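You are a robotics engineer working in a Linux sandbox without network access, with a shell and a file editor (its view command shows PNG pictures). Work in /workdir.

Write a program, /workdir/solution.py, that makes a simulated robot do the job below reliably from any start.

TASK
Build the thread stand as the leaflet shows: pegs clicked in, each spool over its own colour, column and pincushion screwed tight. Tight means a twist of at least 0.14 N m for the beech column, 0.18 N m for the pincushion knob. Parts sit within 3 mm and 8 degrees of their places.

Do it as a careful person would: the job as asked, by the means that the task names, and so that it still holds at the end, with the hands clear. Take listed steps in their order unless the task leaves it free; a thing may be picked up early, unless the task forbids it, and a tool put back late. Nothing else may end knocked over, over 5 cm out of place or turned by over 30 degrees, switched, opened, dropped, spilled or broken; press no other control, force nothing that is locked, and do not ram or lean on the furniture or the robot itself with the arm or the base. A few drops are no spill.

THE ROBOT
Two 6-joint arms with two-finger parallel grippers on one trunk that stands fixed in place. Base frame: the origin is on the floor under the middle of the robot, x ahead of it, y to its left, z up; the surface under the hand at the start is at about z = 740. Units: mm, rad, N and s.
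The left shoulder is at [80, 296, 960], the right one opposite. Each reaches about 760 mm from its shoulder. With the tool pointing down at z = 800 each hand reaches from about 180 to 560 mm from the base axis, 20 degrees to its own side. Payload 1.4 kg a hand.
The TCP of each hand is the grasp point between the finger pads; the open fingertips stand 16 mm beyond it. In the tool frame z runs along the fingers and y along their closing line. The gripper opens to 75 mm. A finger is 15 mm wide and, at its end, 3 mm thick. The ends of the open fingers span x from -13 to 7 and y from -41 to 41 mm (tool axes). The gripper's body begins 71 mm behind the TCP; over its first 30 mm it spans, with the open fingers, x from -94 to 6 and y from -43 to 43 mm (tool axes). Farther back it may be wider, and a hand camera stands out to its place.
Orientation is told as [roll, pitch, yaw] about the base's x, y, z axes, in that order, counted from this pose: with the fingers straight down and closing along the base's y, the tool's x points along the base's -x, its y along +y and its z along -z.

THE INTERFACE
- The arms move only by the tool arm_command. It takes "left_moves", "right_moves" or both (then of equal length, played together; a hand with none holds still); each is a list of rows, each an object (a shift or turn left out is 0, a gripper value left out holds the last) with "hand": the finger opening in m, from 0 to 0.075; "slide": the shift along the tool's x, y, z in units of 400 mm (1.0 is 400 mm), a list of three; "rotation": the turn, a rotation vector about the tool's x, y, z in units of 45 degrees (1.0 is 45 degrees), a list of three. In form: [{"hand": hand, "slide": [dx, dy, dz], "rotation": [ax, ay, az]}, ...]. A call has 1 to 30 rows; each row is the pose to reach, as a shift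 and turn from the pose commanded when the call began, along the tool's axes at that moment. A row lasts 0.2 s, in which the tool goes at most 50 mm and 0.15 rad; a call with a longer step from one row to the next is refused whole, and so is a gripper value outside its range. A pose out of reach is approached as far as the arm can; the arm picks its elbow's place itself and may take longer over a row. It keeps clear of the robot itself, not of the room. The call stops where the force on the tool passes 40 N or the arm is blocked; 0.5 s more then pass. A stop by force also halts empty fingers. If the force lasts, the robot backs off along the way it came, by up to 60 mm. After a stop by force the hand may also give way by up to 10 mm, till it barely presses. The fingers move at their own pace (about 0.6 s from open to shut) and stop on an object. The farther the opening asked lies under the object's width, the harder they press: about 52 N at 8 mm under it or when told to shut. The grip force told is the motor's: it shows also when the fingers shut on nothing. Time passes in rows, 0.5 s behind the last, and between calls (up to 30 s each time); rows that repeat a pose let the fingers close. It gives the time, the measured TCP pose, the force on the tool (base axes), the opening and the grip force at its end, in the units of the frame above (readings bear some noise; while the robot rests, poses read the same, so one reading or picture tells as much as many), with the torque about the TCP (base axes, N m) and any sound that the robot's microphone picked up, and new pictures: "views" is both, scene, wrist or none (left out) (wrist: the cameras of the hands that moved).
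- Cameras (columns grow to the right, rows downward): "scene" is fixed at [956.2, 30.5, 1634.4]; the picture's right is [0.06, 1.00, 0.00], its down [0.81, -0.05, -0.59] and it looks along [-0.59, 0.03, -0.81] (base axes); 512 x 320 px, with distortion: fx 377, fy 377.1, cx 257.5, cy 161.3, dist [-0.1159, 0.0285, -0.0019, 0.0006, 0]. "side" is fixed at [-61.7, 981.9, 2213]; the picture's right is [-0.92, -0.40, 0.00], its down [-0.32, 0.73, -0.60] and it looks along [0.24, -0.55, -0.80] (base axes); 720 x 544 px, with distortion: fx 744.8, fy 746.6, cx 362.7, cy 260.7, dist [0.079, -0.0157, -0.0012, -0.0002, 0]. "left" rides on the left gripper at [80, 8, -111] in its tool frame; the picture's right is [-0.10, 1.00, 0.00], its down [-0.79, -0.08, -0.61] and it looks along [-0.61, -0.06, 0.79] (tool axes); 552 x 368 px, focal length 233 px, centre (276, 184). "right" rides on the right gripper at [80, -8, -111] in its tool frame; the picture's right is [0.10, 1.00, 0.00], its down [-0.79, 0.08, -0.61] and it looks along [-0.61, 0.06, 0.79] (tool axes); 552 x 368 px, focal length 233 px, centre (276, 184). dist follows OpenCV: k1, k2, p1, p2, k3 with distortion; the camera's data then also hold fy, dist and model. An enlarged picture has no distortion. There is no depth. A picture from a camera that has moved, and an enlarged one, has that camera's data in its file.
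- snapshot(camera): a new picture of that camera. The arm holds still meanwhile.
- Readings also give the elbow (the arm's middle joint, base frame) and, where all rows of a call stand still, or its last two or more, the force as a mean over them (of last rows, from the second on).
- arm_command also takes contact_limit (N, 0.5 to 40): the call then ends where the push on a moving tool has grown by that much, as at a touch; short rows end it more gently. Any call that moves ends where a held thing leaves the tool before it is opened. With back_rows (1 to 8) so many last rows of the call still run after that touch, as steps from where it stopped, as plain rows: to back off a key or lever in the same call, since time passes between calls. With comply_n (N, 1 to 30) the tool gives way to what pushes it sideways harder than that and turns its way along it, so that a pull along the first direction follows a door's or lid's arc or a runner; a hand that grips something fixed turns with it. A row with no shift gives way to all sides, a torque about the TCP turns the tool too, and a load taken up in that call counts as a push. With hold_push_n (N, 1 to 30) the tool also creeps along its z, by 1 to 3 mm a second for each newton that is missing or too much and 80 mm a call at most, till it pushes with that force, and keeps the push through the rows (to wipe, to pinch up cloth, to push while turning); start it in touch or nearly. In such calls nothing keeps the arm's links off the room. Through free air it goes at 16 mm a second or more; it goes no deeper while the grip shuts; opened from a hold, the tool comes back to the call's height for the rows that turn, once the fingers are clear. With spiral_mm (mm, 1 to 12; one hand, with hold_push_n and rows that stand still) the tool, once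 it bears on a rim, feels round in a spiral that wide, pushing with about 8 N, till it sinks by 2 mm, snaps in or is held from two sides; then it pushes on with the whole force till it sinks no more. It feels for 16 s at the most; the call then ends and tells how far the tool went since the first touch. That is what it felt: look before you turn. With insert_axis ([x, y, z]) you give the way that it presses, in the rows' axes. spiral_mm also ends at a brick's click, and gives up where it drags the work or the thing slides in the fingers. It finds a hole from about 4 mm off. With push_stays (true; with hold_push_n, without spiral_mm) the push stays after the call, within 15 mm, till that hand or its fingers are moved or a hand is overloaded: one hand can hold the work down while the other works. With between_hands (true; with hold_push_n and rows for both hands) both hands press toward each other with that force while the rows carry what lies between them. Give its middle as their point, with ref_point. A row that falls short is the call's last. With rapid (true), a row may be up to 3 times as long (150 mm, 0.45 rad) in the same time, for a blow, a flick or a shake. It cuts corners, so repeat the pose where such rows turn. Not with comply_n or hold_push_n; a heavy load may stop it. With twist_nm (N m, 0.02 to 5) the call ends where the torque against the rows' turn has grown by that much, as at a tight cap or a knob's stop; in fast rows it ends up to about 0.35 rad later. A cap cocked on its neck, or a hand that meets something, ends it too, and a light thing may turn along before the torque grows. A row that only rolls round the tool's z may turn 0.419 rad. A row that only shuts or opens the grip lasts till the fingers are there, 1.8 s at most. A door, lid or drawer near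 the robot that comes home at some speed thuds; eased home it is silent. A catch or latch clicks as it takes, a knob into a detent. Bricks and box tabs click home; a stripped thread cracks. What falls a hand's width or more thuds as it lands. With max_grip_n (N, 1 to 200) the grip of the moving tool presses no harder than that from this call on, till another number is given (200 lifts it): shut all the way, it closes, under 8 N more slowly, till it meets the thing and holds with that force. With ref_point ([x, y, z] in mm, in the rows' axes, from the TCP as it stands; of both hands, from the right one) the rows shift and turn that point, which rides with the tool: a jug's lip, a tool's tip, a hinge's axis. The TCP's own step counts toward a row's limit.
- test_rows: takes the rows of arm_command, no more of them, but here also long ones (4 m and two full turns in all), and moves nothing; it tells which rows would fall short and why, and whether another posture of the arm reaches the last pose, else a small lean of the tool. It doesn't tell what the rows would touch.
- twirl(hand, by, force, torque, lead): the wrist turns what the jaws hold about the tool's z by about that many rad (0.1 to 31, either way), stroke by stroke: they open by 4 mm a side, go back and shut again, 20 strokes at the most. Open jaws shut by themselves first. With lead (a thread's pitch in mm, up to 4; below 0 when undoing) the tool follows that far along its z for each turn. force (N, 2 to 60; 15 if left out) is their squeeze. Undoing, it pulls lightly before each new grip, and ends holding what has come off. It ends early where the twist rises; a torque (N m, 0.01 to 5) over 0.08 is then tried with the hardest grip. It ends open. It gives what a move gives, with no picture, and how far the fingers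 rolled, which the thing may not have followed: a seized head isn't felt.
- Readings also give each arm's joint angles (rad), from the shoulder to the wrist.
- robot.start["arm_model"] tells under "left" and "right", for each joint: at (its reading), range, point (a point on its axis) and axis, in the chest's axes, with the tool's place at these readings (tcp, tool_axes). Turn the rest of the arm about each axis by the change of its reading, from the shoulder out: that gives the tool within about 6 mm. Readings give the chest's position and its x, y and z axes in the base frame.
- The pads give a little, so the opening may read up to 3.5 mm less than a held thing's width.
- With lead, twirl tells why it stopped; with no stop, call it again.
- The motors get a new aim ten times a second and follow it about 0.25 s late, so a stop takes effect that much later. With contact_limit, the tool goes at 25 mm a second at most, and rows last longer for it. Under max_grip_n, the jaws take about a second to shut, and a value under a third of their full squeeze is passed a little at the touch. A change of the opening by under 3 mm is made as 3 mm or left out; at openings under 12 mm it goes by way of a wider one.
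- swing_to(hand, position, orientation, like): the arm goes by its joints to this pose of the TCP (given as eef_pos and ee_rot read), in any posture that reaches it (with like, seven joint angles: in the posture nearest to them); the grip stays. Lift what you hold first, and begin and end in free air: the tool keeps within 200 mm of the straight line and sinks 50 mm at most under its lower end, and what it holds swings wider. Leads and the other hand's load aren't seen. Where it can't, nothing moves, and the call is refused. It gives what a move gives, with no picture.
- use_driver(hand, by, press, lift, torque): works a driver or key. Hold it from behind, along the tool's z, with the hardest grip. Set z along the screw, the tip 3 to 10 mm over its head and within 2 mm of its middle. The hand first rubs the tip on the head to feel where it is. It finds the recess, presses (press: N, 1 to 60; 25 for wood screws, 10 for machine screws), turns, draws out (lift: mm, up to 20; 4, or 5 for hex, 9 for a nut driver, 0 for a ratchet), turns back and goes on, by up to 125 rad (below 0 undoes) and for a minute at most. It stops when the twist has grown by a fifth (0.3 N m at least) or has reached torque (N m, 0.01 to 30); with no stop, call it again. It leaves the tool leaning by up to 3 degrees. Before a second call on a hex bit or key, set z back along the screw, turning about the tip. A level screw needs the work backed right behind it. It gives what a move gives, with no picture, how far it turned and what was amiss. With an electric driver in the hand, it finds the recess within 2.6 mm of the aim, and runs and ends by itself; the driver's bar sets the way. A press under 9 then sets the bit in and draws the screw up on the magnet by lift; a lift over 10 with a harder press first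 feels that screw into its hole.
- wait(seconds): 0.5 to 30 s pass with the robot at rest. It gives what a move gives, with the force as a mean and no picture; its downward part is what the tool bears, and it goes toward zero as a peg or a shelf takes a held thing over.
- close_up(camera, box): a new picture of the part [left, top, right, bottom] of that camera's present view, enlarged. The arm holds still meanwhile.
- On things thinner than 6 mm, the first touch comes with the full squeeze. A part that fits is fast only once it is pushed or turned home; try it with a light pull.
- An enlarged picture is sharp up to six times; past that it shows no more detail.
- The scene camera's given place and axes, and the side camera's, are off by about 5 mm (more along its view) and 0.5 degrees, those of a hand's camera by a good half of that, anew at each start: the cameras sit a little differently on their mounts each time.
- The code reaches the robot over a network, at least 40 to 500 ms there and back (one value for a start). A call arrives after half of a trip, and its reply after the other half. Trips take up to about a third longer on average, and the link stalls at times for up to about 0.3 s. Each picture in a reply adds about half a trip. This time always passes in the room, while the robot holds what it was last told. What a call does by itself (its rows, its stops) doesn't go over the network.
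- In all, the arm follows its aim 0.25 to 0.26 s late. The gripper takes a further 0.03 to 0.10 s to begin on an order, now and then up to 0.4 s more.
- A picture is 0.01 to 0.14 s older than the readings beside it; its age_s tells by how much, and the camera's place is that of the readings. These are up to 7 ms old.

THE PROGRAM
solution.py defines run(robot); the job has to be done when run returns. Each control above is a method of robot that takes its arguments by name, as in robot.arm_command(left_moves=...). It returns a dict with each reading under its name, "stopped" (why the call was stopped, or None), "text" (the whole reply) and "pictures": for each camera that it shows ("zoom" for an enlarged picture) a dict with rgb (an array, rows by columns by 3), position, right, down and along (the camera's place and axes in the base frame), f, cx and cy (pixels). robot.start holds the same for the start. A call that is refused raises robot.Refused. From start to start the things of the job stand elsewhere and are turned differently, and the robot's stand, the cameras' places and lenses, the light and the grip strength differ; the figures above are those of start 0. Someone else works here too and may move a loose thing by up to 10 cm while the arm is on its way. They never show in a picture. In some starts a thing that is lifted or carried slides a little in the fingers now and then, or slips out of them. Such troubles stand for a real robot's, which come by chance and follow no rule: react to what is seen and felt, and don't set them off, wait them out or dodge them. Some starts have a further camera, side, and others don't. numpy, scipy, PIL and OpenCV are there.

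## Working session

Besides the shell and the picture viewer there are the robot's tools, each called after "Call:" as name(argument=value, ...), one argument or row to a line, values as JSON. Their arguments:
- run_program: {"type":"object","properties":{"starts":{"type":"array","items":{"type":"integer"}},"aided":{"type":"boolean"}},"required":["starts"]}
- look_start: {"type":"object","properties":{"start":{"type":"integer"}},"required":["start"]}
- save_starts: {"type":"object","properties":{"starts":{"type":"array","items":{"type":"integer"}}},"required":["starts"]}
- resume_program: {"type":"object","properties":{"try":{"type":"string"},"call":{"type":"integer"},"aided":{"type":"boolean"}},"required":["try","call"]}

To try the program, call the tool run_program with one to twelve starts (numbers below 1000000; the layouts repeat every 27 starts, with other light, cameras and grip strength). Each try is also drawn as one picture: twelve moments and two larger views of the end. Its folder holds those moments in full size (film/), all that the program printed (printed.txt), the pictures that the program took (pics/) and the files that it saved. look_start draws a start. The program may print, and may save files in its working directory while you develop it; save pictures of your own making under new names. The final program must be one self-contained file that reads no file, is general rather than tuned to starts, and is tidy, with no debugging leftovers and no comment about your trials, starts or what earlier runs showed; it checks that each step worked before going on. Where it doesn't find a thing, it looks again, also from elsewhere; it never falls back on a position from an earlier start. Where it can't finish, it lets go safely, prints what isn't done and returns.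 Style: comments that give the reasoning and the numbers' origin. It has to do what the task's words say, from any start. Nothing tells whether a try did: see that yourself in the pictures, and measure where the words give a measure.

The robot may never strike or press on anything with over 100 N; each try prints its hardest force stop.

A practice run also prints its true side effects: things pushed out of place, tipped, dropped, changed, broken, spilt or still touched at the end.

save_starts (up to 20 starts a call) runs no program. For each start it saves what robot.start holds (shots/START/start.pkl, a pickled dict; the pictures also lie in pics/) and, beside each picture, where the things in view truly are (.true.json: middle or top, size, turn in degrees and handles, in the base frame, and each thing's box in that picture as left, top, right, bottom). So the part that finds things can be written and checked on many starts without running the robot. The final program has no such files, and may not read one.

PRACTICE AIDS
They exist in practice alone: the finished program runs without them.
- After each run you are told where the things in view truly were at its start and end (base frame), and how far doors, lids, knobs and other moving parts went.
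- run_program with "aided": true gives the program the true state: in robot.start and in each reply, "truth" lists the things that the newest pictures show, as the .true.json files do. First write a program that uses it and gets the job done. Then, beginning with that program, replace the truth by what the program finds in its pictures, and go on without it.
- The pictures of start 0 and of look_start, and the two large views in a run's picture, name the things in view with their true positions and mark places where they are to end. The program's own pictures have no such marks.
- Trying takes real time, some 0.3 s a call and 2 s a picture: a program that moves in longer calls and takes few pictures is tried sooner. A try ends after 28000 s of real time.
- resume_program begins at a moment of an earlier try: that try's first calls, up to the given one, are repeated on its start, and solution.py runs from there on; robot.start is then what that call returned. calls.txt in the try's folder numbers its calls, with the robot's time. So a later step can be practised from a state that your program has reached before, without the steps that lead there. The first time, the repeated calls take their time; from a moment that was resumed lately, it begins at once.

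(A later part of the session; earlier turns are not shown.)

```bash
cd /workdir && ls && ls src && wc -l src/*.py
```

```text
a1.py
a2.py
a3.py
a4.py
a5.py
a6.py
b1.py
b2.py
ba.py
build.py
cal12.py
det.py
geo.py
lib.py
mos.py
off.py
pics
runs
shots
solution.py
src
start0
t1.py
t10.py
t11.py
t12.py
t13.py
t14.py
t15.py
t16.py
t17.py
t18.py
t19.py
t2.py
t20.py
t21.py
t3.py
t4.py
t5.py
t6.py
t7.py
t8.py
t9.py
tile.py
tr.py
v
dev.py
e1.py
e2.py
e3.py
e4.py
e5.py
e6.py
exp_lib.py
p1_geometry.py
p2_arm.py
p3_parts.py
p4_vision.py
p5_bench.py
p6_find.py
p7_plan.py
vis0.py
x_col.py
x_lib.py
x_peg.py
x_photo.py
x_survey.py
x_tmp.py
    32 src/dev.py
    27 src/e1.py
    26 src/e2.py
    24 src/e3.py
    35 src/e4.py
    31 src/e5.py
    28 src/e6.py
    66 src/exp_lib.py
   164 src/p1_geometry.py
   293 src/p2_arm.py
   260 src/p3_parts.py
   220 src/p4_vision.py
   219 src/p5_bench.py
   144 src/p6_find.py
    59 src/p7_plan.py
    83 src/vis0.py
    79 src/x_col.py
    41 src/x_lib.py
    44 src/x_peg.py
    43 src/x_photo.py
    28 src/x_survey.py
    17 src/x_tmp.py
  1963 total
```

```bash
cd /workdir && cat src/p1_geometry.py src/p2_arm.py
```

```text
"""Builds the thread stand in the leaflet's order: column, pegs, spools, shelf, bobbins, pincushion.

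The arms are soft and their readings lie centimetres off, so everything rests on the hand cameras.
Models of the parts are fitted to the edges in the pictures. Each such sighting both places the part
and corrects a model of the arm's errors. A part is always measured in the fingers and its seat in
the same view before it goes on, and is looked at again afterwards.

Units are mm, rad, N and N m. A pose is a 4 x 4 matrix; most functions also take stacks of them.
"""
import cv2
import numpy as np
from scipy.optimize import linear_sum_assignment
from scipy.spatial import ConvexHull
from scipy.spatial.transform import Rotation

X, Y, Z = np.eye(3)
inv = np.linalg.inv
norm = np.linalg.norm


class Setback(Exception):
    """A step did not work out; the caller may look again and try anew."""


# ---------------------------------------------------------------------------------------- poses

def shift(vector):
    vector = np.asarray(vector, float)
    pose = np.tile(np.eye(4), vector.shape[:-1] + (1, 1))
    pose[..., :3, 3] = vector
    return pose


def turn(vector):
    """The pose that turns by a rotation vector."""
    vector = np.asarray(vector, float)
    pose = shift(0 * vector)
    matrices = Rotation.from_rotvec(vector.reshape(-1, 3)).as_matrix()
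    pose[..., :3, :3] = matrices.reshape(vector.shape + (3,))
    return pose


def about(axis, angle):
    return turn(np.multiply.outer(angle, axis))


def carry(pose, points):
    return points @ np.swapaxes(pose[..., :3, :3], -1, -2) + pose[..., None, :3, 3]


def difference(pose, origin):
    """The shift and the rotation vector, in the outer axes, that lead from origin to pose."""
    matrices = pose[..., :3, :3] @ np.swapaxes(origin[..., :3, :3], -1, -2)
    vectors = Rotation.from_matrix(matrices.reshape(-1, 3, 3)).as_rotvec()
    return np.concatenate([(pose - origin)[..., :3, 3], vectors.reshape(matrices.shape[:-1])], -1)


def displaced(pose, step):
    """The inverse of difference."""
    moved = turn(step[..., 3:]) @ pose
    moved[..., :3, 3] = pose[..., :3, 3] + step[..., :3]
    return moved


def tilt_of(pose):
    return np.arccos(np.clip(pose[..., 2, 2], -1, 1))


def yaw_of(pose):
    return np.arctan2(pose[..., 1, 0] - pose[..., 0, 1], pose[..., 0, 0] + pose[..., 1, 1])


def unspun(pose):
    """The pose with the same axis whose y is level, as for a round thing that has toppled along its x."""
    return shift(pose[:3, 3]) @ about(Z, np.arctan2(pose[1, 2], pose[0, 2])) @ about(Y, tilt_of(pose))


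def grid(*axes):
    """All combinations of the values on the axes, one to a row."""
    return np.stack(np.meshgrid(*axes, indexing="ij"), -1).reshape(-1, len(axes)).astype(float)


def span(half, step):
    return step * np.arange(-round(half / step), round(half / step) + 1)


def circle(radius, count):
    angles = np.arange(count) * 2 * np.pi / count
    return radius * np.c_[np.cos(angles), np.sin(angles)]


# ---------------------------------------------------------------------------------------- the arm's chain
# The lengths and limits are those of robot.start["arm_model"], put in closed form so that thousands
# of hand poses can be weighed at once. The joints are heading, shoulder, elbow, wrist pitch, wrist
# yaw and roll; the first four move the wrist in one upright plane.

HEADING, SHOULDER, ELBOW, PITCH, YAW, ROLL = range(6)
MOUNT = np.array([60.0, 300.0, 0.0])             # the left heading axis, from the chest
SHOULDER_OUT, UPPER_ARM, FOREARM, WRIST = 20.0, 264.0, 252.24, 74.0
STRAIGHT = 0.2403                                # the elbow's reading when it is stretched
FLANGE_TO_TCP = shift([44.0, 0.0, 166.33])
DOWN = np.diag([-1.0, 1.0, -1.0, 1.0])           # the tool at roll, pitch and yaw 0
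# The joints' ranges. The heading is kept to the front and the elbow to its bent side.
LOWEST = np.array([-1.8, -1.52, STRAIGHT + 0.05, -1.52, -1.52, -2.04])
HIGHEST = np.array([1.8, 2.04, 3.03, 1.52, 1.52, 2.04])
# A pose keeps this far inside them, as the commands have to lead the joints. The elbow keeps further
# from stretched, where it could no longer move the hand outward.
RESERVE = np.array([0.08, 0.08, 0.2, 0.08, 0.08, 0.08])


def unfold(q):
    """Joint angles -> heading, the wrist's reach and height, the hand's pitch, wrist yaw, roll."""
    heading, shoulder, elbow, pitch, yaw, roll = np.moveaxis(q, -1, 0)
    forearm = shoulder + elbow - STRAIGHT
    reach = UPPER_ARM * np.sin(shoulder) + FOREARM * np.sin(forearm)
    height = UPPER_ARM * np.cos(shoulder) + FOREARM * np.cos(forearm)
    return np.stack([heading, reach, height, shoulder + elbow + pitch - np.pi, yaw, roll], -1)


def fold(unfolded, least_bend=0.0):
    """The inverse of unfold. A wrist that is too far out keeps its height and is drawn in."""
    heading, reach, height, hand, yaw, roll = np.moveaxis(unfolded, -1, 0)
    squares, product = UPPER_ARM ** 2 + FOREARM ** 2, 2 * UPPER_ARM * FOREARM
    reach = np.minimum(reach, np.sqrt(np.maximum(squares + product * np.cos(least_bend) - height ** 2, 0)))
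    bend = np.arccos(np.clip((reach ** 2 + height ** 2 - squares) / product, -1, 1))
    shoulder = np.arctan2(reach, height) - np.arctan2(FOREARM * np.sin(bend), UPPER_ARM + FOREARM * np.cos(bend))
    elbow = bend + STRAIGHT
    return np.stack([heading, shoulder, elbow, hand + np.pi - shoulder - elbow, yaw, roll], -1)


def chain(q):
    """The tool's pose, from the arm's mount, if the arm were as its drawing says."""
    heading, reach, height, hand, yaw, roll = np.moveaxis(unfold(q), -1, 0)
    wrist = shift(np.stack([SHOULDER_OUT + reach, 0 * reach, height], -1))
    return (about(Z, heading) @ wrist @ about(Y, hand) @ shift(-WRIST * Z)
            @ about(X, yaw) @ about(Z, roll) @ DOWN @ FLANGE_TO_TCP)


def unchain(pose):
    """The inverse of chain. A pose out of reach gives a stretched elbow."""
    flange = pose @ inv(FLANGE_TO_TCP) @ DOWN
    heading = np.arctan2(flange[..., 1, 3], flange[..., 0, 3])
    flange = about(Z, -heading) @ flange
    hand = np.arctan2(flange[..., 0, 2], flange[..., 2, 2])
    return fold(np.stack([heading,
                          flange[..., 0, 3] - SHOULDER_OUT + WRIST * np.sin(hand),
                          flange[..., 2, 3] + WRIST * np.cos(hand),
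                          hand,
                          np.arcsin(np.clip(-flange[..., 1, 2], -1, 1)),
                          np.arctan2(flange[..., 1, 0], flange[..., 1, 1])], -1))


def jacobian(q):
    return difference(chain(q + 1e-5 * np.eye(6)), chain(q)).T / 1e-5


def leeway(q):
    """How far the joint nearest to a limit is from it; below 0 the pose can't be held."""
    return (np.minimum(q - LOWEST, HIGHEST - q) - RESERVE).min(-1)


def hand_turn(yaw, lean):
    """The hand pointing down, its fingers leaning away from its camera, turned by yaw."""
    return about(Z, yaw) @ about(Y, -np.asarray(lean)) @ DOWN


# ---------------------------------------------------------------------------------------- calibration

class Calibration:
    """A Kalman filter over the errors of both arms and the places of the things that stand upright.

    A thing stays put and level while a camera moves round it; that is all the filter goes by.
    """

    OFFSET, SAG = slice(0, 6), slice(6, 9)
    MOUNT_SHIFT, MOUNT_TURN, CAMERA_SHIFT, CAMERA_TURN = (slice(i, i + 3) for i in (9, 12, 15, 18))
    # The spreads cover the errors that the robot's description owns up to: 2 to 6 degrees at the
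    # hand, and about 3 mm and 0.3 degrees at its camera's mount.
    SPREAD = np.repeat([0.05, 0.015, 10.0, 0.025, 2.0, 0.005], [6, 3, 3, 3, 3, 3])
    # What the model leaves unexplained in one sighting (mm and rad).
    UNEXPLAINED = np.diag(np.repeat([1.0, 0.003], 3) ** 2)
    # Nothing shows where the whole scene stands, or how it is turned. So the left arm's mount sets that.
    DATUM = [HEADING, 9, 10, 14]

    def __init__(self):
        self.state = np.zeros(0)
        self.covariance = np.zeros((0, 0))

    def enrol(self, values, spreads):
        """Adds unknowns and returns their indices."""
        slots = len(self.state) + np.arange(len(values))
        self.state = np.r_[self.state, values]
        self.covariance = np.pad(self.covariance, (0, len(values)))
        self.loosen(slots, spreads)
        return slots

    def loosen(self, slots, spreads):
        self.covariance[slots, slots] += np.square(spreads)

    def update(self, slots, misfit, noise, gate=30.0):
        """Makes misfit(state[slots]) small. Returns False, and changes nothing, if it is past belief."""
        state = self.state
        for _ in range(3):
            values = misfit(state[slots] + np.vstack([0 * slots, 1e-5 * np.eye(len(slots))]))
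            slope = (values[1:] - values[0]).T / 1e-5
            surprise = slope @ (state - self.state)[slots] - values[0]
            cross = self.covariance[:, slots] @ slope.T
            weight = inv(slope @ cross[slots] + noise)
            state = self.state + cross @ weight @ surprise
        if surprise @ weight @ surprise > gate:
            return False
        self.state = state
        self.covariance -= cross @ weight @ cross.T
        self.covariance = (self.covariance + self.covariance.T) / 2
        return True


# ---------------------------------------------------------------------------------------- the arms

class Arm:
    """One arm, steered joint by joint.

    Friction makes each joint trail its command by a nearly constant angle, a centimetre or more at the
    hand. So a command leads the wanted angle by that lag, which is learnt from move to move.
    """

    LAG = np.array([0.013, 0.033, 0.027, 0.026, 0.022, 0.020])   # read off free moves
    STIFFNESS = np.array([70.0, 76.0, 76.0, 9.0, 9.0, 4.8])      # N m / rad, from pressing on the table
    # The readings are the motors'. Against the hand camera's picture, a motor runs ahead of its link by
    # a share of its own lag, and by its gear's play.
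    WIND_UP = np.array([0.13, 0.055, 0.055, 0.10, 0.11, 0.11])
    PLAY = np.array([0.0022, 0.0, 0.0, 0.0007, 0.0013, 0.0013])
    KICK_YIELD = 0.45                                            # a joint moves by this share of a kick's excess
    WIDEST = 75.0

    def __init__(self, robot, side, calibration):
        self.robot, self.side, self.calibration = robot, side, calibration
        self.sign = 1.0 if side == "left" else -1.0
        self.mount = shift(np.round(robot.start["chest position"]) + MOUNT * [1, self.sign, 1])
        spreads = Calibration.SPREAD.copy()
        spreads[Calibration.DATUM] *= 0.0 if side == "left" else 1.4
        self.slots = calibration.enrol(0 * spreads, spreads)
        self.lags = np.array([self.LAG, self.LAG])               # going up and going down
        self.kicks = 0.006 + self.lags                           # the least kicks that move the joints
        self.command = None                                      # in joint angles; None while it isn't known
        self.read(robot.start)
        self.held = None                                         # the thing in the fingers
        self.cast = np.zeros(2)                                  # the camera's colour cast
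        self.heard = ""
        picture = robot.start["pictures"][side]
        camera = shift(picture["position"])
        axes = np.transpose([picture[name] for name in ("right", "down", "along")])
        camera[:3, :3] = Rotation.from_matrix(axes).as_matrix()
        self.lens = inv(self.mount @ chain(self.reading)) @ camera
        self.focal, self.centre = picture["f"], np.array([picture["cx"], picture["cy"]])
        self.size = np.array(np.shape(picture["rgb"])[1::-1])

    def read(self, reply):
        """Takes the joint angles from a reply. They come in steps of 0.1 degree; the position refines them."""
        raw = reply[self.side + "_joint angles"]
        q = np.array([-self.sign * raw[0], raw[1], raw[3], raw[4],
                      self.sign * (raw[5] - np.pi / 2), self.sign * raw[6]])
        told = shift(reply[self.side + "_eef_pos"])
        told[:3, :3] = Rotation.from_euler("xyz", reply[self.side + "_ee_rot"]).as_matrix()
        weights = 1 / np.repeat([0.1, 0.0006], 3)
        slope = jacobian(q) * weights[:, None]
        error = difference(told @ DOWN, self.mount @ chain(q)) * weights
        self.reading = q + np.linalg.solve(slope.T @ slope + np.eye(6) / 0.0006 ** 2, slope.T @ error)
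        load = 0 if self.command is None else self.command - self.reading
        self.q = self.reading - self.WIND_UP * load - self.PLAY * np.tanh(load / 0.003)
        self.opening = reply[self.side + "_width"]
        self.force = np.array(reply[self.side + "_force"])
        self.moment = np.array(reply[self.side + "_moment"])

    # ---- where the hand truly is

    @staticmethod
    def true_angles(errors, q):
        """The links' angles with the motors' offsets and the sag under the arm's weight."""
        unfolded = unfold(q)
        hand = -130 * np.sin(unfolded[..., 3])          # the hand's weight acts about 130 mm below the wrist
        whole = unfolded[..., 1] + hand
        levers = np.stack([whole, whole - UPPER_ARM * np.sin(q[..., SHOULDER]), hand], -1) / 400
        angles = q + errors[..., Calibration.OFFSET]
        angles[..., SHOULDER:YAW] += errors[..., Calibration.SAG] * levers
        return angles

    def true_mount(self, errors):
        return self.mount @ shift(errors[..., Calibration.MOUNT_SHIFT]) @ turn(errors[..., Calibration.MOUNT_TURN])

    def true_lens(self, errors):
        return shift(errors[..., Calibration.CAMERA_SHIFT]) @ self.lens @ turn(errors[..., Calibration.CAMERA_TURN])

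    def true_tool(self, errors, q):
        return self.true_mount(errors) @ chain(self.true_angles(errors, q))

    @property
    def errors(self):
        return self.calibration.state[self.slots]

    def tool(self, q=None):
        return self.true_tool(self.errors, self.q if q is None else q)

    pose = property(tool)

    def locate(self, point, q=None):
        """Where a point of the tool is in the room."""
        return carry(self.tool(q), point[None])[..., 0, :]

    def joints(self, pose):
        """The angles at which the tool truly has this pose."""
        q = wanted = unchain(inv(self.true_mount(self.errors)) @ pose)
        for _ in range(3):
            q = q + wanted - self.true_angles(self.errors, q)
        return q

    def margin(self, pose):
        """The leeway at this pose; out of reach stays out of reach, whatever the elbow's offset."""
        bend = unchain(inv(self.true_mount(self.errors)) @ pose)[..., ELBOW] - (LOWEST + RESERVE)[ELBOW]
        return np.minimum(leeway(self.joints(pose)), bend)

    # ---- commands

    def resume(self):
        """Makes the command known again, at the start or after a stop, without moving the hand."""
        pose = self.mount @ chain(self.reading)
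        angles = Rotation.from_matrix((pose @ DOWN)[:3, :3]).as_euler("xyz")
        reply = self.robot.swing_to(hand=self.side, position=pose[:3, 3].tolist(), orientation=angles.tolist())
        self.command = self.reading
        self.read(reply)

    def play(self, commands, opening=None, **limits):
        """Sends joint commands, a row each, split where a row would pass 50 mm or 0.15 rad."""
        if self.command is None:
            self.resume()
        rows = [self.command]
        for command in np.clip(commands, LOWEST, HIGHEST):
            step = difference(chain(command), chain(rows[-1]))
            count = int(max(norm(step[:3]) / 47, norm(step[3:]) / 0.142)) + 1
            rows.extend(np.linspace(rows[-1], command, count + 1)[1:])
        for first in range(1, len(rows), 30):
            batch = np.array(rows[first:first + 30])
            steps = difference(inv(chain(self.command)) @ chain(batch), np.eye(4))
            moves = [{"slide": (step[:3] / 400).tolist(), "rotation": (step[3:] / (np.pi / 4)).tolist()}
                     for step in steps]
            if opening is not None:
                moves[0]["hand"] = min(opening, self.WIDEST) / 1000
            reply = self.robot.arm_command(**{self.side + "_moves": moves}, **limits)
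            trouble = reply["stopped"] or ("out of reach" in reply["text"] and "out of reach")
            self.command = None if trouble else batch[-1]
            self.read(reply)
            self.heard += reply["text"]
            if trouble:
                raise Setback(f"the {self.side} arm was stopped: {trouble}")

    def lead(self, path):
        """The commands that make the joints follow a path, and the way each joint's last run went."""
        steps = np.diff(np.vstack([self.q, path]), axis=0)
        sense = np.sign(steps) * (abs(steps).sum(0) > 0.004)      # smaller steps can't be made this way
        for row in range(1, len(sense)):
            sense[row] = np.where(abs(steps[row]) > 1e-5, sense[row], sense[row - 1])
        lags = np.where(sense > 0, self.lags[0], self.lags[1]) * sense
        last_run = (np.cumprod(sense[::-1] == sense[-1], axis=0) * steps[::-1]).sum(0)
        return np.vstack([self.q + 0.7 * lags[0], path + lags]), last_run

    def glide(self, path, opening=None, free=True):
        """Follows joint angles, a row each, and ends without load. A move through free air tells the lags."""
        commands, last_run = self.lead(path)
        self.play([*commands, commands[-1], commands[-1], path[-1]], opening)
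        if free:
            short = np.clip((path[-1] - self.q) * np.sign(last_run), -0.01, 0.01)
            self.lags += 0.5 * short * np.array([last_run > 0.015, last_run < -0.015])
            self.lags = np.clip(self.lags, 0.3 * self.LAG, 2 * self.LAG)

    def bear_along(self, path, force, point):
        """Follows joint angles while a point of the tool presses down, and stays under that load."""
        commands, _ = self.lead(path)
        commands += [self.bearing(force, point, q) for q in (self.q, *path)]
        self.play([*commands, commands[-1]])

    def relax(self, opening=None):
        """Takes all load off the joints; then, if an opening is given, moves the fingers."""
        if self.command is None or (abs(self.command - self.q) > 0.5 * self.LAG).any():
            self.play([self.q] * 2)
        if opening is not None:
            self.play([self.q] * 4, opening)

    def line(self, pose, speed=12.0, **options):
        """Takes the tool straight to a pose, by speed mm a row at most."""
        start = self.tool()
        step = difference(pose, start)
        count = int(1.5 * max(norm(step[:3]), 320 * norm(step[3:])) / speed) + 2
        poses = displaced(start, np.outer(ease(count), step))
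        self.glide(fold(unfold(self.joints(poses)), least_bend=0.12), **options)

    # The last millimetres. A joint that is led slowly sticks and then jumps by 2 to 6 mm at the hand, but a
    # short kick moves it by less. Heading and elbow rest meanwhile: the wrist does the aiming, which tilts
    # the hand by a degree at most, and the shoulder alone swings the hand down on a known arc.

    def poised(self, pose, height):
        """The tool's pose from which the shoulder alone lowers it by height to this pose."""
        q = self.joints(pose)
        q[SHOULDER] += height / jacobian(q)[2, SHOULDER]
        return self.tool(q)

    def solve(self, point, target):
        """The angles that take a point of the tool to a target by shoulder and wrist alone."""
        q, free = self.q.copy(), [SHOULDER, PITCH, YAW]
        for _ in range(4):
            slope = (self.locate(point, q + 1e-5 * np.eye(6)[free]) - self.locate(point, q)).T / 1e-5
            q[free] += np.linalg.solve(slope, target - self.locate(point, q))
        return q

    def kick(self, step):
        """Moves joints by a few milliradians, with a command that lasts for one row only."""
        start, sense = self.q, np.sign(step)
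        ways = np.array([sense > 0, sense < 0])
        kick = (self.kicks * ways).sum(0) + np.minimum(abs(step), 0.02) / self.KICK_YIELD
        self.play([start + sense * kick, start + step, start + step])
        short = np.clip(abs(step) - sense * (self.q - start), -0.004, 0.004)
        self.kicks = np.clip(self.kicks + ways * 0.4 * short / self.KICK_YIELD, 0.5 * self.LAG, 2.2 * self.LAG)

    def aim(self, point, target, within, height=0.0, leeway=1.0):
        """Brings a point of the tool onto the shoulder's arc through a target, height (give or take leeway) above it."""
        for _ in range(8):
            step = self.solve(point, target) - self.q
            rise = -jacobian(self.q)[2, SHOULDER]
            step[SHOULDER] -= height / rise
            # The fingertips are 260 mm from the wrist.
            step *= abs(step) * (0, rise / leeway, 0, 260 / within, 260 / within, 0) > 1
            if not step.any():
                break
            self.kick(step)

    def bearing(self, force, point, q):
        """The commands' share that makes a point of the tool press down with a force."""
        slope = (self.locate(point, q + 1e-5 * np.eye(6)) - self.locate(point, q))[:, 2] / 1e-5
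        return -force * slope / 1000 / self.STIFFNESS

    def lower(self, height):
        """Swings the hand down by the shoulder alone. What stops it short bears 0.4 N for each millimetre."""
        step = -height / jacobian(self.q)[2, SHOULDER]
        self.play(self.q + np.outer(self.lags[0, SHOULDER] + step * np.minimum(np.arange(7) / 4, 1), np.eye(6)[SHOULDER]))

    def press(self, force, point, wiggle=0.0):
        """Presses a point of the tool down on what it touches, while the wrist urges it round with wiggle N."""
        command = self.q + self.bearing(force, point, self.q) + self.lags[0] * np.eye(6)[SHOULDER]
        rows = list(np.linspace(self.command, command, 4)[1:])
        if wiggle:
            size = self.LAG + 0.26 * wiggle / self.STIFFNESS
            rows.extend(command + size * (circle(1.0, 6) @ np.eye(6)[[PITCH, YAW]])[[*range(6), *range(5, -1, -1)]])
        self.play([*rows, command, command])


def ease(count):
    """Shares of a way for count rows, with a gentle start and end."""
    return (1 - np.cos(np.linspace(0, np.pi, count + 1)[1:])) / 2
```

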